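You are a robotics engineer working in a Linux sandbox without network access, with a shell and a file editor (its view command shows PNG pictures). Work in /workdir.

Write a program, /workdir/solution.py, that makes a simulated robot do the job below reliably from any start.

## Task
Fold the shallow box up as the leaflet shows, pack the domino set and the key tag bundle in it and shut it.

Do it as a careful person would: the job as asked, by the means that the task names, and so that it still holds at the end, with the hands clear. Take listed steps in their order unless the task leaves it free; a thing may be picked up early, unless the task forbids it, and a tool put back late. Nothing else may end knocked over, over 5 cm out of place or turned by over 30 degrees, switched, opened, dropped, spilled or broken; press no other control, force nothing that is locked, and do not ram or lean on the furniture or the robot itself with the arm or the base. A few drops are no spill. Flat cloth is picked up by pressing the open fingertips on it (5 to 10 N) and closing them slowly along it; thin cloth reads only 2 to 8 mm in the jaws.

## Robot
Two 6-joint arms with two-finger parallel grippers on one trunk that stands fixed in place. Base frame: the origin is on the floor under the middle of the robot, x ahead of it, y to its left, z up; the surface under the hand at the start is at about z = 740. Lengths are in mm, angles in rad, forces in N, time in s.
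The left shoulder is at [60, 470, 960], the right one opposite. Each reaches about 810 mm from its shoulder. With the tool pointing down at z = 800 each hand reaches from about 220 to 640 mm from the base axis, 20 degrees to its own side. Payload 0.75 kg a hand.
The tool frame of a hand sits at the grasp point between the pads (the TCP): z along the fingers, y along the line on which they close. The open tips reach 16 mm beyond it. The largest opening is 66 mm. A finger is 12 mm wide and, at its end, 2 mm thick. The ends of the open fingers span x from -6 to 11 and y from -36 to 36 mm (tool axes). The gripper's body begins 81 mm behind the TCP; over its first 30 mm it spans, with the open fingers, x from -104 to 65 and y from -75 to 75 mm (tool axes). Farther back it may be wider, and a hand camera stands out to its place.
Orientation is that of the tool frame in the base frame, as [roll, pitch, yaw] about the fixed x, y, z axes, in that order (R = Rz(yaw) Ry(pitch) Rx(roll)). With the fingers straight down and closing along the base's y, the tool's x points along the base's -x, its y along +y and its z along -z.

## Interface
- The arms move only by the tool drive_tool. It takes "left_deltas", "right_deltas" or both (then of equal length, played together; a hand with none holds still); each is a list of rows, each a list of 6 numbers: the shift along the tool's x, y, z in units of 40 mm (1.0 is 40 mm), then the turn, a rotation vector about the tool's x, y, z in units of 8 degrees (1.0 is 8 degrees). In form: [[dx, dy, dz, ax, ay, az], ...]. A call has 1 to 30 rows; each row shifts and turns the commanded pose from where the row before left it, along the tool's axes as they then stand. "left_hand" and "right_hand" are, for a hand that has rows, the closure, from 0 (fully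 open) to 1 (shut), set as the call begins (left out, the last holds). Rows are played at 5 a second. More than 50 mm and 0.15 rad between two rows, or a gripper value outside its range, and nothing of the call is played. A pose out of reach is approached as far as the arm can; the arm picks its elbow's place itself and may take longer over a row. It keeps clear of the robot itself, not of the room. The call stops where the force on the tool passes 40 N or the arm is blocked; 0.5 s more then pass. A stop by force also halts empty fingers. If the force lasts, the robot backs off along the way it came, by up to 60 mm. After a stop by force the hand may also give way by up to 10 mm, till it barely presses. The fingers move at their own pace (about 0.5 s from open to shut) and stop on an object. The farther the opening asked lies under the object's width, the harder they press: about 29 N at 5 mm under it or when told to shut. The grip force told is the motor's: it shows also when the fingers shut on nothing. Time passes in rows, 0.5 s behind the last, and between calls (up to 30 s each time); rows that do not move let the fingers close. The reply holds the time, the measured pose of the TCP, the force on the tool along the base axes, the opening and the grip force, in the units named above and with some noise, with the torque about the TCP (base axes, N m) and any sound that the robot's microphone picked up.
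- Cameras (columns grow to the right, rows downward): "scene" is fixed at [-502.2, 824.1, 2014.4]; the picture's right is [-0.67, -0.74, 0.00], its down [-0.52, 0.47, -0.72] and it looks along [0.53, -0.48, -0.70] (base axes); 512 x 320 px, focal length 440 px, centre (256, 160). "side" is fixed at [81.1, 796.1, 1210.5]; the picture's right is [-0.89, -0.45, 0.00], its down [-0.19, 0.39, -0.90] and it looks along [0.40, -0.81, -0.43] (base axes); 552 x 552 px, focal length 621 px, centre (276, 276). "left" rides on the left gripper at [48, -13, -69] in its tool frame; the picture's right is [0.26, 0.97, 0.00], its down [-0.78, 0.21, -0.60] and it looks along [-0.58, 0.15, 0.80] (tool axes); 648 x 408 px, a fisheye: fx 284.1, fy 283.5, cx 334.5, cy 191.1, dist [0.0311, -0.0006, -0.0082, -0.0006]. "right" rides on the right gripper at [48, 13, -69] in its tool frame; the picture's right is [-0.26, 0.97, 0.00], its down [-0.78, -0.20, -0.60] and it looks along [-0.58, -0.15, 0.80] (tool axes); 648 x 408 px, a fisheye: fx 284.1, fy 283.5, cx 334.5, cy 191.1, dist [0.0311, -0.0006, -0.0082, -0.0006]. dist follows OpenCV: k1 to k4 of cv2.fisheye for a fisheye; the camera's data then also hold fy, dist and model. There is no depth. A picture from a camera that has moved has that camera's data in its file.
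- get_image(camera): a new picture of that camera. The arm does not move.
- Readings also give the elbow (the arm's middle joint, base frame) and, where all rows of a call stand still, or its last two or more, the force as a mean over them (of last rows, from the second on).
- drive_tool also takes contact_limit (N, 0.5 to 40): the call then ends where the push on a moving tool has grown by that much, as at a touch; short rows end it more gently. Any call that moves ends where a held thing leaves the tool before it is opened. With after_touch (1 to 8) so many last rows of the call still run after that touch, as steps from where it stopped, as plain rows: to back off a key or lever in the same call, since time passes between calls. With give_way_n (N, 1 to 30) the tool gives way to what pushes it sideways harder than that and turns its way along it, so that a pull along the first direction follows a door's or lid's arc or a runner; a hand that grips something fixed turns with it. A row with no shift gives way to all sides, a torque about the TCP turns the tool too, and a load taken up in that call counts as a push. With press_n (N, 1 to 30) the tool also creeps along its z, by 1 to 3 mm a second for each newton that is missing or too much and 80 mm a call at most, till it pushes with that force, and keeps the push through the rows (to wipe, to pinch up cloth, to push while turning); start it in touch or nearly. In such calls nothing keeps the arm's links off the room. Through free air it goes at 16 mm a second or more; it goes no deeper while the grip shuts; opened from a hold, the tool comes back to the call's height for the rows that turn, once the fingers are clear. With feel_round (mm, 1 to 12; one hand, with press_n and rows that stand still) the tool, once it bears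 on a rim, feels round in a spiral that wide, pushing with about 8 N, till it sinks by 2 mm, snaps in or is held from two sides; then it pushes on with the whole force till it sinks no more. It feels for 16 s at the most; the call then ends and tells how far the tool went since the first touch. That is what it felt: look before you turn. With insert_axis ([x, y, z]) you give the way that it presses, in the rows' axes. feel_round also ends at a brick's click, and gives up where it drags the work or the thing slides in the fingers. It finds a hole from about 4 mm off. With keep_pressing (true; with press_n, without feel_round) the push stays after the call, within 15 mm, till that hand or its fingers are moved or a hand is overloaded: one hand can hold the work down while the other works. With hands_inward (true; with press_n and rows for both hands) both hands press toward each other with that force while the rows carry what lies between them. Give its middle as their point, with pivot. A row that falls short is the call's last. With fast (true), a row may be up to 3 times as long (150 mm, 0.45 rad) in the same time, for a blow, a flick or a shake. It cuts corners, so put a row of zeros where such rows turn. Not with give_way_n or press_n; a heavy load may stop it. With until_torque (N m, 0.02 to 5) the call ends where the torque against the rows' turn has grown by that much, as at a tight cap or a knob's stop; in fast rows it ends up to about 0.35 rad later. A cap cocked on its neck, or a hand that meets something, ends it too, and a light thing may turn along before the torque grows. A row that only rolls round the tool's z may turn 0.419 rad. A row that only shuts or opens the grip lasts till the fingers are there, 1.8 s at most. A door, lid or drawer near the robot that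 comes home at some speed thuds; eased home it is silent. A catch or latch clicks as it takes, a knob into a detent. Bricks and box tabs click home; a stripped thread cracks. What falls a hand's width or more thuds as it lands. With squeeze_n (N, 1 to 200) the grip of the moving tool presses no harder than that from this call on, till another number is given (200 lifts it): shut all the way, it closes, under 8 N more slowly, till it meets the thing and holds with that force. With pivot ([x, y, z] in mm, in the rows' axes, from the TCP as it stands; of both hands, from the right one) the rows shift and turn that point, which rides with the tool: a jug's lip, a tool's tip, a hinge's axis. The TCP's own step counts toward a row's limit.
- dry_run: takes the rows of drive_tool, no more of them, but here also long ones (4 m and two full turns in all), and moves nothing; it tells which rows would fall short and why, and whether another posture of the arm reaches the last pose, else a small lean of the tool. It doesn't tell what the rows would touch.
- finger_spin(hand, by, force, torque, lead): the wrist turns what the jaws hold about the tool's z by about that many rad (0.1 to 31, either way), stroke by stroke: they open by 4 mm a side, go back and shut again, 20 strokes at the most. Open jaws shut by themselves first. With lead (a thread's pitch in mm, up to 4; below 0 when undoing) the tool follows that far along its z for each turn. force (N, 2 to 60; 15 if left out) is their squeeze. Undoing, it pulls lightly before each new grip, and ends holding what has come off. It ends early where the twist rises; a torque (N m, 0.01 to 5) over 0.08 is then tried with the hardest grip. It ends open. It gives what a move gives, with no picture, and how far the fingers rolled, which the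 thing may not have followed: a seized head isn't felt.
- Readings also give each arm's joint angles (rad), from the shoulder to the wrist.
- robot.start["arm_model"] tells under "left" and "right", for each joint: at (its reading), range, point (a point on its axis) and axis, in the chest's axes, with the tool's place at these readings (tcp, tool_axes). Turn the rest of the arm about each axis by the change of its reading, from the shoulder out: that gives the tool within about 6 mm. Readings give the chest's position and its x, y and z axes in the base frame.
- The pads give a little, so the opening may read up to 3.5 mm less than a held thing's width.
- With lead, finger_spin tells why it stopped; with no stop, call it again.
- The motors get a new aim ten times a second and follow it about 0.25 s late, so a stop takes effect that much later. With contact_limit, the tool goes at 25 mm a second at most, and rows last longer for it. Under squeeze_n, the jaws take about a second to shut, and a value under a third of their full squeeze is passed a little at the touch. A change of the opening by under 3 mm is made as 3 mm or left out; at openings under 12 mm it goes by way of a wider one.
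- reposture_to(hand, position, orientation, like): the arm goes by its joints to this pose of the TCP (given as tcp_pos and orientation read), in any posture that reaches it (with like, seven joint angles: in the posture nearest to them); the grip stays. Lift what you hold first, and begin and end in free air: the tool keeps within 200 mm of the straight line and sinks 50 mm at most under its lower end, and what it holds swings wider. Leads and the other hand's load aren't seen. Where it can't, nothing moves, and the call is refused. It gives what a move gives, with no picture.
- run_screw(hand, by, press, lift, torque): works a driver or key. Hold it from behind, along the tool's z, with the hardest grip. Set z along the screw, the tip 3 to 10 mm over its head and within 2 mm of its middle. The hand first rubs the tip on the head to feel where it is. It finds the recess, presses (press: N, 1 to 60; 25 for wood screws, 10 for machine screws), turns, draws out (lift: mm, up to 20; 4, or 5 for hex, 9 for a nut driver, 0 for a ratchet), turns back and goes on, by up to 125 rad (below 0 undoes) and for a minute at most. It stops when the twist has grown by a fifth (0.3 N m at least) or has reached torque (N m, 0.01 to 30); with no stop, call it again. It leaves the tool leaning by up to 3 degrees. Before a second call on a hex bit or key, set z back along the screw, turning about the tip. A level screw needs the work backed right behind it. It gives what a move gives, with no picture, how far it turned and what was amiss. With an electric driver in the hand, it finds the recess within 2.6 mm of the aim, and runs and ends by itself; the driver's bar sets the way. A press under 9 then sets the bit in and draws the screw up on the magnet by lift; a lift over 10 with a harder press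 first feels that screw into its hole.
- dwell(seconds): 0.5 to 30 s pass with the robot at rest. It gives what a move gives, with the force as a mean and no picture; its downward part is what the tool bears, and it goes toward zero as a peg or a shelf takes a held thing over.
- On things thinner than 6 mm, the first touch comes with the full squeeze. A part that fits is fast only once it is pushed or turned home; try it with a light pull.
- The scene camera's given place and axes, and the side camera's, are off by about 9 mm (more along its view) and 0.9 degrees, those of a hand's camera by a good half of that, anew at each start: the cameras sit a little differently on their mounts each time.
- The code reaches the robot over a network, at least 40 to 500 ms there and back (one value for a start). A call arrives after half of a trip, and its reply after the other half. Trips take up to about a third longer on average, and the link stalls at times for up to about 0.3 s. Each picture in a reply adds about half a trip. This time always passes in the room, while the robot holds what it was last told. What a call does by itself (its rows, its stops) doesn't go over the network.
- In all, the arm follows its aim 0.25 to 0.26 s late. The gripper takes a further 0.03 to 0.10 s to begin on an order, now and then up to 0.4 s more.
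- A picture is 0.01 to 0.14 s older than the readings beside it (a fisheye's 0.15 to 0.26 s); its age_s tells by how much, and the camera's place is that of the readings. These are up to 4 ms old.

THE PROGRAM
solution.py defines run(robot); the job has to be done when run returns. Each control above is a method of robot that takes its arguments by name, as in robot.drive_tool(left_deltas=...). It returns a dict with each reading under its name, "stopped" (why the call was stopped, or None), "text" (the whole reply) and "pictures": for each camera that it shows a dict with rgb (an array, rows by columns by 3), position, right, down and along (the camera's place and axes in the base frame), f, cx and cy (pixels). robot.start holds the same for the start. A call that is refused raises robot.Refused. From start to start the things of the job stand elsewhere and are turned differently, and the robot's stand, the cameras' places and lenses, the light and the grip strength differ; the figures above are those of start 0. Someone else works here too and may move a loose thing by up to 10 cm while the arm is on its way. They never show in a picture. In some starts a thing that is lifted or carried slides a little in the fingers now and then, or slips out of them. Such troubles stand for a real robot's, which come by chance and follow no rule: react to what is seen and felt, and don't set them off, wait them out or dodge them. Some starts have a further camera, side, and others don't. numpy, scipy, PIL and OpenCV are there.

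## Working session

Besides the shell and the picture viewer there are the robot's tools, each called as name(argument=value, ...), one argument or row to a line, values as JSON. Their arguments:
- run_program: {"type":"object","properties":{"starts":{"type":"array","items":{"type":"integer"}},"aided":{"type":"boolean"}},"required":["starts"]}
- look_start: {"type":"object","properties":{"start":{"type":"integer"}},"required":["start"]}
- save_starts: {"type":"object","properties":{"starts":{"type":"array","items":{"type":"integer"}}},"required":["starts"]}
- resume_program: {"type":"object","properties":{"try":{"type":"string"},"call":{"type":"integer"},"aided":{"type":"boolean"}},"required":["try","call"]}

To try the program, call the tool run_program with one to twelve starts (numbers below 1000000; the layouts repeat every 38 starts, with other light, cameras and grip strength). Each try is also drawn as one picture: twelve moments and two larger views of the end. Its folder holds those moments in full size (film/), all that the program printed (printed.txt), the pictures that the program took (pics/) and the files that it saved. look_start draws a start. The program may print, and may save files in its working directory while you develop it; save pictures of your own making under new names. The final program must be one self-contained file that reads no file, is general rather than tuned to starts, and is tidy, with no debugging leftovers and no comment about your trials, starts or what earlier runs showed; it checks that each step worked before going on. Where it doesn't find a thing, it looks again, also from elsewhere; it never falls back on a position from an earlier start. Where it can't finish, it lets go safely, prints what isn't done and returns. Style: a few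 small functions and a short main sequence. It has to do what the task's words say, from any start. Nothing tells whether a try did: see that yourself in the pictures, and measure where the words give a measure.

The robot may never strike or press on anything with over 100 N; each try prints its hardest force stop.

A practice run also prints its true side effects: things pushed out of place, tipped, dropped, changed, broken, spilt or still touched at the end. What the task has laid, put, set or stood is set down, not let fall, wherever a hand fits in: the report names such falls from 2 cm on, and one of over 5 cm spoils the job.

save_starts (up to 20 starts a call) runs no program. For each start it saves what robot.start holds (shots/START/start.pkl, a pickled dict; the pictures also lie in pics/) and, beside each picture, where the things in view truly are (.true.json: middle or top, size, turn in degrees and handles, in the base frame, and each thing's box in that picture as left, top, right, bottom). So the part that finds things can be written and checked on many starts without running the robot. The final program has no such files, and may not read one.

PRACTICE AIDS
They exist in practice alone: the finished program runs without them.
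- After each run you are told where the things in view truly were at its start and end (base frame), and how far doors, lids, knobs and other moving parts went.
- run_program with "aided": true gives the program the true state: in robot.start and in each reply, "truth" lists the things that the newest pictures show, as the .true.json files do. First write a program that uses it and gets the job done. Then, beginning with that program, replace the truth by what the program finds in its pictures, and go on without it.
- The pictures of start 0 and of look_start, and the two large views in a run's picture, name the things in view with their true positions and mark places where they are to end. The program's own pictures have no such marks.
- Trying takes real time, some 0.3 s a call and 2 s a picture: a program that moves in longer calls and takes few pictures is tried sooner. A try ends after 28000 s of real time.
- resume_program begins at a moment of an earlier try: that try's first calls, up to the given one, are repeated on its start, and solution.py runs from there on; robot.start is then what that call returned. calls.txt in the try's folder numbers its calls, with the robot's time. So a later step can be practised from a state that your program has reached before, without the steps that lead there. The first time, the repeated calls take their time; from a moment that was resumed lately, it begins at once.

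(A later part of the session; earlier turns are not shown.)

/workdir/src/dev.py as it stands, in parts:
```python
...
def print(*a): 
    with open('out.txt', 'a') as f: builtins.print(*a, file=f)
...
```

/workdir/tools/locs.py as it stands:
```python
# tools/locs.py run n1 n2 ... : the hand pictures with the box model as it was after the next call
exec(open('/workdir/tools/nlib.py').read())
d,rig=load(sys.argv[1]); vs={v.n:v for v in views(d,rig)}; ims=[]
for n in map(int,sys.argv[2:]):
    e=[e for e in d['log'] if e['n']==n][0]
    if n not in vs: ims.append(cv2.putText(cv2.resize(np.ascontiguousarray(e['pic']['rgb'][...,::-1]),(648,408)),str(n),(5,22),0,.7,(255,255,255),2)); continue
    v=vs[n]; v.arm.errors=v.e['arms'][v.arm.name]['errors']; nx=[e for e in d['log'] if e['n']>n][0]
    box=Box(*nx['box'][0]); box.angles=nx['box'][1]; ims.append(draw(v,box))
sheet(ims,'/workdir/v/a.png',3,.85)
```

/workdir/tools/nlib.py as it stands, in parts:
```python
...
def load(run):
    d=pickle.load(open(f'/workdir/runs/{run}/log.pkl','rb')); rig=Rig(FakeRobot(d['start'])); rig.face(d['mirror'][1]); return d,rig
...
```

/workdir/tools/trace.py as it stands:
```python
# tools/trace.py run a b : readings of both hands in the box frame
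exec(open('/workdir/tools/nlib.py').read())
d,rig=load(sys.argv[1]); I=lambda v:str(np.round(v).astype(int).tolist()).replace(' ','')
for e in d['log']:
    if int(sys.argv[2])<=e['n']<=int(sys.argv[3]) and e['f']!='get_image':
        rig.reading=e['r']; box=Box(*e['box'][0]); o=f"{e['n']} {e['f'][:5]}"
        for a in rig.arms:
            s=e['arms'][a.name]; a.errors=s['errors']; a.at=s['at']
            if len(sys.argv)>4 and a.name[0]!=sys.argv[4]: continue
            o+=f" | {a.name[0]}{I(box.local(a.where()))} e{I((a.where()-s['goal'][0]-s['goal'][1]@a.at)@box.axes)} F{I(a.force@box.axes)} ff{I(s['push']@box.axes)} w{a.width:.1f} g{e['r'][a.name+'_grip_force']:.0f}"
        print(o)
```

run_program(
  starts=[1,12,16,7],
  aided=true,
)

```text
start 1: the program ran to its end; ended at 360 s after 247 calls; force stops 1, the hardest at 40 N; side effects: flat box is still touched; flat box left side is still touched; picture: runs/061_start1/film.png
truly, at the start (base frame, mm): shallow box middle [442.0, -202.0, 741.0], turned 9.0 degrees; domino set middle [521.0, -442.0, 753.0], turned 25.0 degrees; shallow box inside top [442.0, -201.0, 743.0], turned 9.0 degrees; key tag bundle middle [576.0, 280.0, 752.0], turned 99.0 degrees; shallow box inner wall middle [467.0, -363.0, 741.0], turned to 0.0 degrees (shut 90.0, open 0.0); shallow box wall top middle [463.0, -336.0, 741.0], turned to -0.0 degrees (shut 90.0, open 0.0); shallow box left lid wing middle [319.0, -7.0, 741.0], turned to 0.0 degrees (shut 90.0, open 0.0); shallow box front wall middle [459.0, -308.0, 741.0], turned to -0.0 degrees (shut 90.0, open 0.0); shallow box lid flap middle [395.0, 99.0, 741.0], turned to 0.0 degrees (shut 90.0, open 0.0); shallow box left front ear middle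 [358.0, -324.0, 741.0], turned to -0.0 degrees (shut 90.0, open 0.0); shallow box lid middle [410.0, 4.0, 741.0], turned to 0.0 degrees (shut 90.0, open 0.0); shallow box right lid wing middle [500.0, 21.0, 741.0], turned to 0.0 degrees (shut 90.0, open 0.0); shallow box right front ear middle [559.0, -293.0, 741.0], turned to -0.0 degrees (shut 90.0, open 0.0); shallow box left back ear middle [325.0, -113.0, 741.0], turned to 0.0 degrees (shut 90.0, open 0.0); shallow box back wall middle [426.0, -97.0, 741.0], turned to -0.0 degrees (shut 90.0, open 0.0); shallow box left side middle [342.0, -218.0, 741.0], turned to -0.0 degrees (shut 90.0, open 0.0)
truly, at the end (base frame, mm): shallow box middle [416.0, -102.0, 741.0], turned -1.0 degrees; domino set middle [521.0, -442.0, 753.0], turned 25.0 degrees; shallow box inside top [416.0, -100.0, 743.0], turned -1.0 degrees; key tag bundle middle [441.0, 429.0, 752.0], turned -180.0 degrees; shallow box back wall middle [418.0, 5.0, 742.0], turned to 0.0 degrees (shut 90.0, open 0.0); shallow box left front ear middle [350.0, -195.0, 775.0], turned to -58.3 degrees (shut 90.0, open 0.0); shallow box left side middle [362.0, -101.0, 753.0], turned to 153.9 degrees (shut 90.0, open 0.0); shallow box left back ear middle [353.0, -8.0, 774.0], turned to -58.2 degrees (shut 90.0, open 0.0); shallow box front wall middle [415.0, -209.0, 742.0], turned to 0.0 degrees (shut 90.0, open 0.0); shallow box right back ear middle [512.0, -6.0, 768.0], turned to -44.9 degrees (shut 90.0, open 0.0); shallow box wall top middle [414.0, -237.0, 742.0], turned to 0.1 degrees (shut 90.0, open 0.0); shallow box right side middle [490.0, -103.0, 767.0], turned to 96.0 degrees (shut 90.0, open 0.0); shallow box inner wall middle [414.0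, -265.0, 748.0], turned to 14.4 degrees (shut 90.0, open 0.0); shallow box lid middle [420.0, 106.0, 742.0], turned to -0.0 degrees (shut 90.0, open 0.0); shallow box right front ear middle [509.0, -203.0, 769.0], turned to -44.9 degrees (shut 90.0, open 0.0); shallow box right lid wing middle [511.0, 108.0, 742.0], turned to 0.0 degrees (shut 90.0, open 0.0)
truly, parts that move: shallow box inner wall turns from 90 (shut) to 0 (open) degrees: 0 at the start, -0.2 to 14.4 on the way, 14.4 at the end; shallow box wall top turns from 90 (shut) to 0 (open) degrees: -0 at the start, -0 to 0.6 on the way, 0.1 at the end; shallow box left lid wing turns from 90 (shut) to 0 (open) degrees: 0 at the start, 0 to 0.1 on the way, 0.1 at the end; shallow box front wall turns from 90 (shut) to 0 (open) degrees: -0 at the start, -0.1 to 0.2 on the way, 0 at the end; shallow box lid flap turns from 90 (shut) to 0 (open) degrees: 0 at the start, 0 to 0 on the way, 0 at the end; shallow box left front ear turns from 90 (shut) to 0 (open) degrees: -0 at the start, -61.7 to -0 on the way, -58.3 at the end; shallow box lid turns from 90 (shut) to 0 (open) degrees: 0 at the start, 0 to 0 on the way, -0 at the end; shallow box right lid wing turns from 90 (shut) to 0 (open) degrees: 0 at the start, 0 to 0 on the way, 0 at the end
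: the force on the tool passed its limit at 40 N (the readings are from after the stop); the commanded pose is now the measured one
247 failed r[-35,-59,23] e[-3,-1,7] F[0,0,4] w0 l[1,65,3] e[-1,1,0] F[-1,1,4] w0  LBE-59 LFE-59 LS154 RFE-45
real 273

start 12: the program ran to its end; ended at 222 s after 158 calls; force stops 0; side effects: none; picture: runs/061_start12/film.png
truly, at the start (base frame, mm): shallow box middle [455.0, 91.0, 741.0], turned 139.0 degrees; domino set middle [597.0, -294.0, 753.0], turned -140.0 degrees; shallow box inside top [454.0, 90.0, 743.0], turned 139.0 degrees; key tag bundle middle [428.0, 387.0, 752.0], turned -150.0 degrees; shallow box lid middle [319.0, -67.0, 741.0], turned to -0.0 degrees (shut 90.0, open 0.0); shallow box right front ear middle [448.0, 239.0, 741.0], turned to -0.0 degrees (shut 90.0, open 0.0); shallow box left lid wing middle [387.0, -129.0, 741.0], turned to 0.0 degrees (shut 90.0, open 0.0); shallow box back wall middle [385.0, 10.0, 741.0], turned to -0.0 degrees (shut 90.0, open 0.0); shallow box lid flap middle [256.0, -141.0, 741.0], turned to -0.0 degrees (shut 90.0, open 0.0); shallow box right lid wing middle [248.0, -10.0, 741.0], turned to 0.0 degrees (shut 90.0, open 0.0); shallow box left back ear middle [463.0, -56.0, 741.0], turned to 0.0 degrees (shut 90.0, open 0.0); shallow box right side middle [378.0, 157.0, 741.0], turned to 0.0 degrees (shut 90.0, open 0.0); shallow box right back ear middle [309.0, 76.0, 741.0], turned to 0.0 degrees (shut 90.0, open 0.0); shallow box front wall middle [524.0, 172.0, 741.0], turned to -0.0 degrees (shut 90.0, open 0.0); shallow box wall top middle [543.0, 194.0, 741.0], turned to -0.0 degrees (shut 90.0, open 0.0); shallow box inner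 wall middle [561.0, 215.0, 741.0], turned to 0.0 degrees (shut 90.0, open 0.0)
truly, at the end (base frame, mm): shallow box middle [370.0, 77.0, 742.0], turned 152.0 degrees; domino set middle [431.0, -428.0, 753.0], turned -179.0 degrees; shallow box inside top [369.0, 75.0, 743.0], turned 152.0 degrees; key tag bundle middle [428.0, 387.0, 752.0], turned -150.0 degrees; shallow box front wall middle [420.0, 171.0, 742.0], turned to 0.0 degrees (shut 90.0, open 0.0); shallow box wall top middle [433.0, 196.0, 742.0], turned to -0.0 degrees (shut 90.0, open 0.0); shallow box inner wall middle [446.0, 221.0, 742.0], turned to -0.0 degrees (shut 90.0, open 0.0); shallow box right front ear middle [330.0, 219.0, 742.0], turned to 0.0 degrees (shut 90.0, open 0.0); shallow box left front ear middle [510.0, 124.0, 742.0], turned to 0.0 degrees (shut 90.0, open 0.0); shallow box right side middle [280.0, 125.0, 742.0], turned to 0.0 degrees (shut 90.0, open 0.0); shallow box left side middle [459.0, 29.0, 742.0], turned to 0.0 degrees (shut 90.0, open 0.0); shallow box back wall middle [320.0, -17.0, 742.0], turned to 0.0 degrees (shut 90.0, open 0.0); shallow box right back ear middle [230.0, 31.0, 742.0], turned to 0.0 degrees (shut 90.0, open 0.0); shallow box left back ear middle [409.0, -65.0, 742.0], turned to 0.0 degrees (shut 90.0, open 0.0); shallow box lid middle [272.0, -107.0, 741.0], turned to -0.0 degrees (shut 90.0, open 0.0); shallow box right lid wing middle [190.0, -67.0, 741.0], turned to -0.0 degrees (shut 90.0, open 0.0)
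truly, parts that move: shallow box lid turns from 90 (shut) to 0 (open) degrees: -0 at the start, -0 to -0 on the way, -0 at the end; shallow box right front ear turns from 90 (shut) to 0 (open) degrees: -0 at the start, -0 to -0 on the way, 0 at the end; shallow box left lid wing turns from 90 (shut) to 0 (open) degrees: 0 at the start, 0 to 0 on the way, 0 at the end; shallow box back wall turns from 90 (shut) to 0 (open) degrees: -0 at the start, -0 to -0 on the way, 0 at the end; shallow box lid flap turns from 90 (shut) to 0 (open) degrees: -0 at the start, -0 to -0 on the way, -0 at the end; shallow box right lid wing turns from 90 (shut) to 0 (open) degrees: 0 at the start, 0 to 0 on the way, -0 at the end; shallow box left back ear turns from 90 (shut) to 0 (open) degrees: 0 at the start, 0 to 0 on the way, 0 at the end; shallow box right side turns from 90 (shut) to 0 (open) degrees: 0 at the start, 0 to 0 on the way, 0 at the end
FAILED 157 the blank does not slide into place
158 failed l[3,-42,90] e[0,-1,0] F[0,0,-2] w66 r[-92,488,250] e[0,0,0] F[0,0,0] w51  
real 147

start 16: the program ran to its end; ended at 261 s after 227 calls; force stops 0; side effects: flat box is still touched; picture: runs/061_start16/film.png
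truly, at the start (base frame, mm): shallow box middle [497.0, -24.0, 741.0], turned 9.0 degrees; domino set middle [695.0, -352.0, 753.0], turned 124.0 degrees; shallow box inside top [497.0, -23.0, 743.0], turned 9.0 degrees; key tag bundle middle [613.0, 325.0, 752.0], turned -62.0 degrees; shallow box left lid wing middle [373.0, 170.0, 741.0], turned to 0.0 degrees (shut 90.0, open 0.0); shallow box lid middle [464.0, 181.0, 741.0], turned to 0.0 degrees (shut 90.0, open 0.0); shallow box lid flap middle [448.0, 277.0, 741.0], turned to 0.0 degrees (shut 90.0, open 0.0); shallow box left back ear middle [380.0, 64.0, 741.0], turned to 0.0 degrees (shut 90.0, open 0.0); shallow box back wall middle [480.0, 81.0, 741.0], turned to -0.0 degrees (shut 90.0, open 0.0); shallow box right lid wing middle [553.0, 199.0, 741.0], turned to 0.0 degrees (shut 90.0, open 0.0); shallow box right back ear middle [580.0, 97.0, 741.0], turned to 0.0 degrees (shut 90.0, open 0.0); shallow box left side middle [397.0, -41.0, 741.0], turned to -0.0 degrees (shut 90.0, open 0.0); shallow box right side middle [598.0, -8.0, 741.0], turned to -0.0 degrees (shut 90.0, open 0.0); shallow box left front ear middle [414.0, -147.0, 741.0], turned to -0.0 degrees (shut 90.0, open 0.0); shallow box front wall middle [514.0, -130.0, 741.0], turned to -0.0 degrees (shut 90.0, open 0.0)
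truly, at the end (base frame, mm): shallow box middle [459.0, -249.0, 978.0], turned -94.0 degrees; domino set middle [449.0, -434.0, 753.0], turned -180.0 degrees; shallow box inside top [461.0, -248.0, 979.0], turned -94.0 degrees; key tag bundle middle [448.0, 433.0, 752.0], turned 1.0 degrees; shallow box left front ear middle [357.0, -167.0, 912.0], turned to 0.0 degrees (shut 90.0, open 0.0); shallow box left side middle [464.0, -170.0, 916.0], turned to 18.8 degrees (shut 90.0, open 0.0); shallow box front wall middle [353.0, -246.0, 974.0], turned to 0.2 degrees (shut 90.0, open 0.0); shallow box wall top middle [324.0, -245.0, 973.0], turned to -0.0 degrees (shut 90.0, open 0.0); shallow box inner wall middle [296.0, -244.0, 972.0], turned to -0.0 degrees (shut 90.0, open 0.0); shallow box left back ear middle [570.0, -173.0, 920.0], turned to 0.0 degrees (shut 90.0, open 0.0); shallow box back wall middle [566.0, -253.0, 982.0], turned to -1.0 degrees (shut 90.0, open 0.0); shallow box right front ear middle [347.0, -320.0, 1043.0], turned to 0.1 degrees (shut 90.0, open 0.0); shallow box right side middle [455.0, -324.0, 1047.0], turned to 1.3 degrees (shut 90.0, open 0.0); shallow box right back ear middle [561.0, -326.0, 1051.0], turned to 0.0 degrees (shut 90.0, open 0.0); shallow box left lid wing middle [675.0, -190.0, 923.0], turned to 0.0 degrees (shut 90.0, open 0.0); shallow box lid middle [668.0, -257.0, 984.0], turned to -0.2 degrees (shut 90.0, open 0.0)
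truly, parts that move: shallow box left lid wing turns from 90 (shut) to 0 (open) degrees: 0 at the start, 0 to 0 on the way, 0 at the end; shallow box lid turns from 90 (shut) to 0 (open) degrees: 0 at the start, -0.2 to 0 on the way, -0.2 at the end; shallow box lid flap turns from 90 (shut) to 0 (open) degrees: 0 at the start, 0 to 0 on the way, 0 at the end; shallow box left back ear turns from 90 (shut) to 0 (open) degrees: 0 at the start, 0 to 0 on the way, 0 at the end; shallow box back wall turns from 90 (shut) to 0 (open) degrees: -0 at the start, -1 to -0 on the way, -1 at the end; shallow box right lid wing turns from 90 (shut) to 0 (open) degrees: 0 at the start, 0 to 0 on the way, 0 at the end; shallow box right back ear turns from 90 (shut) to 0 (open) degrees: 0 at the start, 0 to 0 on the way, 0 at the end; shallow box left side turns from 90 (shut) to 0 (open) degrees: -0 at the start, -0 to 47.3 on the way, 18.8 at the end
FAILED 226 the box was not found as expected
227 failed r[-30,-21,184] e[0,-1,4] F[-2,-2,-1] w66 l[-120,537,251] e[0,0,1] F[0,0,0] w46  
real 200

start 7: the program ran to its end; ended at 202 s after 194 calls; force stops 0; side effects: none; picture: runs/061_start7/film.png
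truly, at the start (base frame, mm): shallow box middle [368.0, -83.0, 741.0], turned -13.0 degrees; domino set middle [639.0, -301.0, 753.0], turned -30.0 degrees; shallow box inside top [368.0, -82.0, 743.0], turned -13.0 degrees; key tag bundle middle [349.0, 271.0, 752.0], turned 25.0 degrees; shallow box inner wall middle [332.0, -242.0, 741.0], turned to 0.0 degrees (shut 90.0, open 0.0); shallow box wall top middle [338.0, -215.0, 741.0], turned to -0.0 degrees (shut 90.0, open 0.0); shallow box front wall middle [344.0, -187.0, 741.0], turned to -0.0 degrees (shut 90.0, open 0.0); shallow box left back ear middle [293.0, 43.0, 741.0], turned to 0.0 degrees (shut 90.0, open 0.0); shallow box right front ear middle [443.0, -211.0, 741.0], turned to -0.0 degrees (shut 90.0, open 0.0); shallow box left lid wing middle [326.0, 143.0, 741.0], turned to 0.0 degrees (shut 90.0, open 0.0); shallow box left front ear middle [245.0, -165.0, 741.0], turned to -0.0 degrees (shut 90.0, open 0.0); shallow box back wall middle [392.0, 21.0, 741.0], turned to -0.0 degrees (shut 90.0, open 0.0); shallow box lid middle [414.0, 120.0, 741.0], turned to 0.0 degrees (shut 90.0, open 0.0); shallow box left side middle [269.0, -61.0, 741.0], turned to -0.0 degrees (shut 90.0, open 0.0); shallow box right side middle [467.0, -106.0, 741.0], turned to -0.0 degrees (shut 90.0, open 0.0); shallow box lid flap middle [436.0, 214.0, 741.0], turned to 0.0 degrees (shut 90.0, open 0.0)
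truly, at the end (base frame, mm): shallow box middle [413.0, -97.0, 742.0], turned -3.0 degrees; domino set middle [639.0, -301.0, 753.0], turned -30.0 degrees; shallow box inside top [413.0, -95.0, 743.0], turned -3.0 degrees; key tag bundle middle [441.0, 429.0, 752.0], turned 0.0 degrees; shallow box front wall middle [407.0, -203.0, 742.0], turned to 0.1 degrees (shut 90.0, open 0.0); shallow box wall top middle [405.0, -232.0, 742.0], turned to -0.0 degrees (shut 90.0, open 0.0); shallow box inner wall middle [404.0, -260.0, 742.0], turned to -0.0 degrees (shut 90.0, open 0.0); shallow box left side middle [312.0, -91.0, 742.0], turned to 0.1 degrees (shut 90.0, open 0.0); shallow box right side middle [515.0, -103.0, 742.0], turned to 0.0 degrees (shut 90.0, open 0.0); shallow box left front ear middle [306.0, -198.0, 742.0], turned to 0.0 degrees (shut 90.0, open 0.0); shallow box right front ear middle [508.0, -210.0, 742.0], turned to 0.0 degrees (shut 90.0, open 0.0); shallow box back wall middle [420.0, 10.0, 741.0], turned to -0.0 degrees (shut 90.0, open 0.0); shallow box left back ear middle [318.0, 15.0, 742.0], turned to 0.0 degrees (shut 90.0, open 0.0); shallow box right back ear middle [521.0, 3.0, 742.0], turned to 0.0 degrees (shut 90.0, open 0.0); shallow box lid middle [426.0, 111.0, 741.0], turned to 0.0 degrees (shut 90.0, open 0.0); shallow box left lid wing middle [335.0, 120.0, 742.0], turned to 0.0 degrees (shut 90.0, open 0.0)
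truly, parts that move: shallow box inner wall turns from 90 (shut) to 0 (open) degrees: 0 at the start, 0 to 0 on the way, -0 at the end; shallow box wall top turns from 90 (shut) to 0 (open) degrees: -0 at the start, -0 to -0 on the way, -0 at the end; shallow box front wall turns from 90 (shut) to 0 (open) degrees: -0 at the start, -0 to 0.1 on the way, 0.1 at the end; shallow box left back ear turns from 90 (shut) to 0 (open) degrees: 0 at the start, 0 to 0 on the way, 0 at the end; shallow box right front ear turns from 90 (shut) to 0 (open) degrees: -0 at the start, -0 to -0 on the way, 0 at the end; shallow box left lid wing turns from 90 (shut) to 0 (open) degrees: 0 at the start, 0 to 0 on the way, 0 at the end; shallow box left front ear turns from 90 (shut) to 0 (open) degrees: -0 at the start, -0 to -0 on the way, 0 at the end; shallow box back wall turns from 90 (shut) to 0 (open) degrees: -0 at the start, -0 to -0 on the way, -0 at the end
FAILED 193 the blank does not slide into place
194 failed r[0,-41,91] e[0,-1,1] F[0,0,-2] w66 l[-100,500,250] e[0,0,0] F[0,0,0] w46  
real 139
```

```bash
cd /workdir; for s in 1 12 16 7; do echo "--- $s"; grep -v '^cal' runs/061_start$s/out.txt | cut -c1-130; done
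```

```text
--- 1
edge 256.0 flip 1.0
== clear_table 62
71 domino set [521.2 -442.5 24.8] [1 1 1 1 1 1]  
91 key tag bundle [575.1 281.2 -80.8] [0 1 0 1 0 1]  
97 grasp l[207,456,13] e[0,-1,1] F[-2,1,2] w40  
101 down l[97,623,13] e[1,0,2] F[-3,1,10] w40  
== place_blank 105
109 at [443.5 -202 8.5] | d[1.5 0.4 -0.5] 
116 dragged r[-22,66,9] e[13,-14,6] F[4,-4,11] w65  
123 at [412.5 -105.2 2.1] | d[0.5 1.1 -0.9] 
== break_front_creases 123
133 prise 3 6.4 -11.6 F16  RS2
139 at [414.7 -105.5 2.4] s+=3 | d[0.6 0.9 -0.6] 
150 prise 4 4.0 -11.6 F18  RS10
156 at [414.4 -104.5 1.5] s+=12 | d[0.3 1.9 -0.5] 
166 prise 3 4.5 -3.6 F18  RS54
172 at [413.7 -105.2 -0.6] s+=25 | d[0.7 0.2 -0.5] RS23
185 prise 6 6.4 -10.5 F18  LS5
191 at [412.7 -103.6 -0.6] s-=8 | d[1.6 0.7 -0.6] 
203 prise 5 6.4 -3.3 F23  LS51
209 at [416.4 -103.6 -1.9] s-=22 | d[0.3 0.7 0.1] LS22
220 prise 4 7.8 -4.3 F20  IW14
226 at [417.6 -102.5 -1.7] inner=15 | d[1.5 0.8 -0.7] 
== raise_sides 226
236 swept r[35,-56,20] e[3,2,3] F[5,2,19] w0  RBE-79 RFE-79 RS161
242 at [416.2 -102.4 -1.9] s+=96 fe+=-47 be+=-45 | d[1.1 0.9 0.1] RBE-45 RS96
246 STOP in row 28 (right hand): the force on the tool passed its limit
FAILED 246 stopped in row 28 (right hand): the force on the tool passed its limit at 40 N (the readings are from after the stop); 
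247 failed r[-35,-59,23] e[-3,-1,7] F[0,0,4] w0 l[1,65,3] e[-1,1,0] F[-1,1,4] w0  LBE-59 LFE-59 LS154 RFE-45
real 273
--- 12
edge 312.0 flip -1.0
== clear_table 62
80 domino set [606 293 -38.7] [0 1 1 1 1 1]  
86 grasp r[359,196,13] e[0,0,1] F[0,1,5] w44  
90 down r[322,407,12] e[1,0,1] F[-2,3,10] w44  
103 key tag bundle [436.1 -385.6 -29.7] [1 1 1 1 1 1]  
== place_blank 105
109 at [463.5 -91.3 40.8] | d[0.4 -1.6 -0.1] 
116 dragged l[-70,11,7] e[2,-13,4] F[2,-4,8] w66  
123 at [379.6 -74.7 28.8] | d[0.5 -2 0.9] 
129 dragged l[-4,-58,6] e[2,-1,3] F[3,0,9] w66  
136 at [376.6 -76.7 28.5] | d[-1.4 -2 0.7] 
142 dragged l[-2,-57,6] e[0,0,3] F[2,0,8] w66  
149 at [378.2 -76.7 28.4] | d[0.1 -2 0.6] 
155 dragged l[-2,-58,6] e[1,-2,3] F[5,0,7] w66  
FAILED 157 the blank does not slide into place
158 failed l[3,-42,90] e[0,-1,0] F[0,0,-2] w66 r[-92,488,250] e[0,0,0] F[0,0,0] w51  
real 147
--- 16
edge 352.0 flip 1.0
== clear_table 68
77 domino set [687.8 -352.8 -56.3] [1 1 1 1 1 1]  
83 grasp r[142,-353,14] e[2,1,2] F[0,1,8] w46  
87 down r[-117,-395,15] e[2,0,4] F[-3,1,12] w46  
105 key tag bundle [607.2 321.7 -61.8] [0 1 0 1 1 1]  
111 grasp l[168,326,10] e[-2,1,-2] F[-2,1,0] w40  
115 down l[22,459,10] e[-1,2,-1] F[-1,0,1] w40  
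== place_blank 119
123 at [492.6 -26.4 9.5] | d[0.1 0.1 0.1] 
130 dragged r[-81,-142,4] e[-3,5,1] F[0,2,10] w66  
137 at [441.8 -123.5 2.9] | d[0.3 -0 -0.5] 
144 dragged r[-9,-56,4] e[-4,5,1] F[0,2,5] w66  
151 at [435.4 -136.8 2.2] | d[-0.1 0.7 -0.2] 
== break_front_creases 151
163 prise 5 3.8 -11.0 F9  
169 at [431.5 -137.5 1.2] s+=-0 | d[-1 -0 -0.2] 
181 prise 5 4.6 -9.0 F11  
187 at [430 -136.9 0.2] s+=1 | d[0.4 0.6 -0.2] 
199 prise 5 3.4 -11.4 F10  
205 at [426.6 -138.2 -0.4] s+=1 | d[-1 -0.7 0.1] 
212 prise 0 3.0 -3.4 F15  LS47
226 at [426.6 -138.2 -0.4] s-=0 | d[-28 113.3 93.1] LS19
FAILED 226 the box was not found as expected
227 failed r[-30,-21,184] e[0,-1,4] F[-2,-2,-1] w66 l[-120,537,251] e[0,0,1] F[0,0,0] w46  
real 200
--- 7
edge 260.0 flip 1.0
== clear_table 65
78 domino set [640.6 -298.8 -29.7] [1 1 1 1 1 1]  
124 key tag bundle [348 270.5 24.9] [0 0 0 0 0 0]  
130 grasp l[-100,337,12] e[0,-2,0] F[1,0,5] w40  
134 down l[-47,514,11] e[-1,0,0] F[-1,-1,2] w40  
== place_blank 138
142 at [369.7 -82.1 -13.4] | d[1.1 0.2 -0.3] 
151 dragged r[58,-49,7] e[-9,9,4] F[-1,5,10] w66  
158 at [412.2 -97.5 -4.9] | d[-0.4 -0.2 0.1] 
164 dragged r[2,-41,6] e[0,1,3] F[-5,-4,19] w65  
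171 at [412.5 -95.4 -4.7] | d[-1.1 0.9 0.3] 
178 dragged r[1,-43,7] e[0,4,4] F[4,5,6] w66  
185 at [412.4 -97.2 -4.2] | d[-0.2 0.2 -0.2] 
191 dragged r[0,-43,6] e[-1,0,3] F[-5,-3,18] w65  
FAILED 193 the blank does not slide into place
194 failed r[0,-41,91] e[0,-1,1] F[0,0,-2] w66 l[-100,500,250] e[0,0,0] F[0,0,0] w46  
real 139
```

```bash
cd /workdir; python tools/trace.py 061_start16 152 165 r; python tools/trace.py 061_start16 206 216 r;  python tools/trace.py 061_start1 124 134 r; python tools/locs.py 061_start16 205 212 217;  python -c "
import pickle
d=pickle.load(open('runs/061_start16/log.pkl','rb'))
print([ (e['n'],e['cam']) for e in d['log'] if e['f']=='get_image' and e['n']>200])"
```

```text
152 repos | r[70,-57,97] e[1,1,7] F[-4,-2,-1] ff[0,0,0] w65.6 g0
153 drive | r[69,-57,96] e[1,1,6] F[-4,-1,0] ff[0,0,0] w65.6 g0
154 drive | r[70,-58,15] e[1,0,3] F[0,1,1] ff[0,0,0] w65.6 g0
155 drive | r[67,-60,2] e[-1,-2,-3] F[-4,0,22] ff[0,0,-22] w64.0 g0
156 drive | r[67,-61,1] e[-2,-3,-4] F[2,3,12] ff[0,0,-22] w65.6 g0
157 drive | r[67,-60,1] e[-2,-2,-3] F[2,1,11] ff[0,0,-22] w65.2 g0
158 drive | r[66,-61,0] e[-2,-3,-4] F[2,1,12] ff[0,0,-22] w65.2 g0
159 drive | r[67,-60,1] e[-2,-2,-3] F[1,1,12] ff[0,0,-22] w65.2 g0
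160 drive | r[67,-60,0] e[-2,-2,-3] F[4,2,14] ff[0,0,-22] w65.6 g0
161 drive | r[72,-60,0] e[0,-2,-3] F[5,3,10] ff[0,0,-22] w53.6 g6
162 drive | r[65,-60,-4] e[-6,0,-7] F[4,4,9] ff[0,0,-22] w38.8 g0
164 drive | r[73,-59,69] e[1,1,-4] F[0,1,-1] ff[0,0,0] w65.6 g0
165 drive | r[73,-60,106] e[1,0,-4] F[1,0,-2] ff[0,0,0] w65.6 g0
206 repos | r[-67,-59,87] e[1,-1,-3] F[1,3,-1] ff[0,0,0] w65.6 g0
207 drive | r[-68,-59,87] e[1,-1,-3] F[1,1,0] ff[0,0,0] w65.6 g0
208 drive | r[-69,-59,12] e[-1,-1,0] F[0,1,1] ff[0,0,0] w65.6 g0
209 drive | r[-72,-62,1] e[-3,-4,-4] F[1,1,24] ff[0,0,-22] w66.0 g1
210 drive | r[-75,-62,1] e[-3,-4,-2] F[-7,-6,28] ff[0,0,-22] w52.8 g6
211 drive | r[-77,-63,0] e[-3,-1,-3] F[-1,4,15] ff[0,0,-22] w46.4 g10
213 drive | r[-72,-60,74] e[2,2,1] F[0,1,-2] ff[0,0,0] w65.6 g0
214 drive | r[-74,-61,111] e[0,0,1] F[0,1,-2] ff[0,0,0] w65.6 g0
215 repos | r[-62,-50,143] e[-2,0,3] F[-1,-1,-1] ff[0,0,0] w65.6 g0
216 drive | r[-62,-50,143] e[-2,0,3] F[-1,-2,0] ff[0,0,0] w65.6 g0
124 repos | r[70,-57,98] e[1,1,8] F[-4,-3,1] ff[0,0,0] w65.7 g0
125 drive | r[69,-57,98] e[1,1,8] F[-4,-2,0] ff[0,0,0] w65.7 g0
126 drive | r[69,-57,14] e[1,1,2] F[-1,-1,1] ff[0,0,0] w65.7 g0
127 drive | r[70,-57,6] e[1,1,1] F[-5,0,28] ff[0,0,-22] w63.8 g0
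128 drive | r[70,-57,7] e[1,1,2] F[-2,0,15] ff[0,0,-22] w65.0 g0
129 drive | r[69,-58,5] e[0,0,1] F[1,2,14] ff[0,0,-22] w65.2 g0
130 drive | r[69,-58,5] e[1,0,1] F[4,3,15] ff[0,0,-22] w65.4 g0
131 drive | r[74,-57,5] e[2,1,2] F[5,2,17] ff[0,0,-22] w56.2 g14
132 drive | r[64,-58,-1] e[-7,0,-4] F[0,3,16] ff[0,0,-22] w38.2 g0
134 drive | r[72,-59,71] e[0,-2,-2] F[0,0,-2] ff[0,0,0] w65.9 g0
[(205, 'right'), (212, 'side'), (218, 'right'), (222, 'right'), (226, 'right'), (227, 'side')]Traceback (most recent call last):
  File "/workdir/tools/locs.py", line 6, in <module>
    if n not in vs: ims.append(cv2.putText(cv2.resize(np.ascontiguousarray(e['pic']['rgb'][...,::-1]),(648,408)),str(n),(5,22),0,.7,(255,255,255),2)); continue
                                                                           ~^^^^^^^
KeyError: 'pic'
```

```bash
cd /workdir && ls -la . src tools && wc -l src/*.py
```

```text
.:
total 112
drwxr-xr-x 10 agent agent  4096 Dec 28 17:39 .
drwxr-xr-x 22 root  root   4096 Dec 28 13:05 ..
drwxr-xr-x  2 agent agent  4096 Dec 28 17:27 dev
drwxr-xr-x  2 agent agent  4096 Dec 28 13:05 pics
drwxr-xr-x 70 agent agent  4096 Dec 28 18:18 runs
drwxr-xr-x 40 agent agent  4096 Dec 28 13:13 shots
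-rw-r--r--  1 agent agent 58700 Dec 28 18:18 solution.py
drwxr-xr-x  2 agent agent  4096 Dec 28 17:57 src
drwxr-xr-x  3 agent agent  4096 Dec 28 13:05 start0
drwxr-xr-x  2 agent agent  4096 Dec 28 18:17 tools
drwxr-xr-x  2 agent agent  4096 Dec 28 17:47 v

src:
total 80
drwxr-xr-x  2 agent agent  4096 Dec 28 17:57 .
drwxr-xr-x 10 agent agent  4096 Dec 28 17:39 ..
-rw-r--r--  1 agent agent 12482 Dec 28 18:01 core.py
-rw-r--r--  1 agent agent  5520 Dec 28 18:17 dev.py
-rw-r--r--  1 agent agent  5194 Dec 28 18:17 look.py
-rw-r--r--  1 agent agent  7568 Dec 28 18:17 main.py
-rw-r--r--  1 agent agent 14014 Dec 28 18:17 skills.py
-rw-r--r--  1 agent agent 13893 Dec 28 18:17 vision.py

tools:
total 96
drwxr-xr-x  2 agent agent 4096 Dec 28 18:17 .
drwxr-xr-x 10 agent agent 4096 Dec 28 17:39 ..
-rwxr-xr-x  1 agent agent  424 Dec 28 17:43 build.sh
-rw-r--r--  1 agent agent 2754 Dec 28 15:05 calib1.py
-rw-r--r--  1 agent agent 1676 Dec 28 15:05 calib2.py
-rw-r--r--  1 agent agent 1498 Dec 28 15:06 calib3.py
-rw-r--r--  1 agent agent 1355 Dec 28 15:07 calib4.py
-rw-r--r--  1 agent agent 1398 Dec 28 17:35 colour.py
-rw-r--r--  1 agent agent  991 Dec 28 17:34 extent.py
-rw-r--r--  1 agent agent 1943 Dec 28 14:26 fitbody.py
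-rw-r--r--  1 agent agent  961 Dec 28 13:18 geom.py
-rw-r--r--  1 agent agent  659 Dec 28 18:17 locs.py
-rw-r--r--  1 agent agent  555 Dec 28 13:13 ls_starts.py
-rw-r--r--  1 agent agent 1763 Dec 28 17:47 nlib.py
-rw-r--r--  1 agent agent 4118 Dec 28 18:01 offline.py
-rw-r--r--  1 agent agent  983 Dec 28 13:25 plot.py
-rw-r--r--  1 agent agent  846 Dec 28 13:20 sheet.py
-rw-r--r--  1 agent agent 1436 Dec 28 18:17 span.py
-rw-r--r--  1 agent agent 2896 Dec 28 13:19 templ.py
-rw-r--r--  1 agent agent 1395 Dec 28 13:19 templ2.py
-rw-r--r--  1 agent agent  686 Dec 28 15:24 tips.py
-rw-r--r--  1 agent agent  838 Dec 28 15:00 topview.py
-rw-r--r--  1 agent agent  769 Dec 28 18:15 trace.py
  282 src/core.py
   80 src/dev.py
  122 src/look.py
  200 src/main.py
  292 src/skills.py
  264 src/vision.py
 1240 total
```

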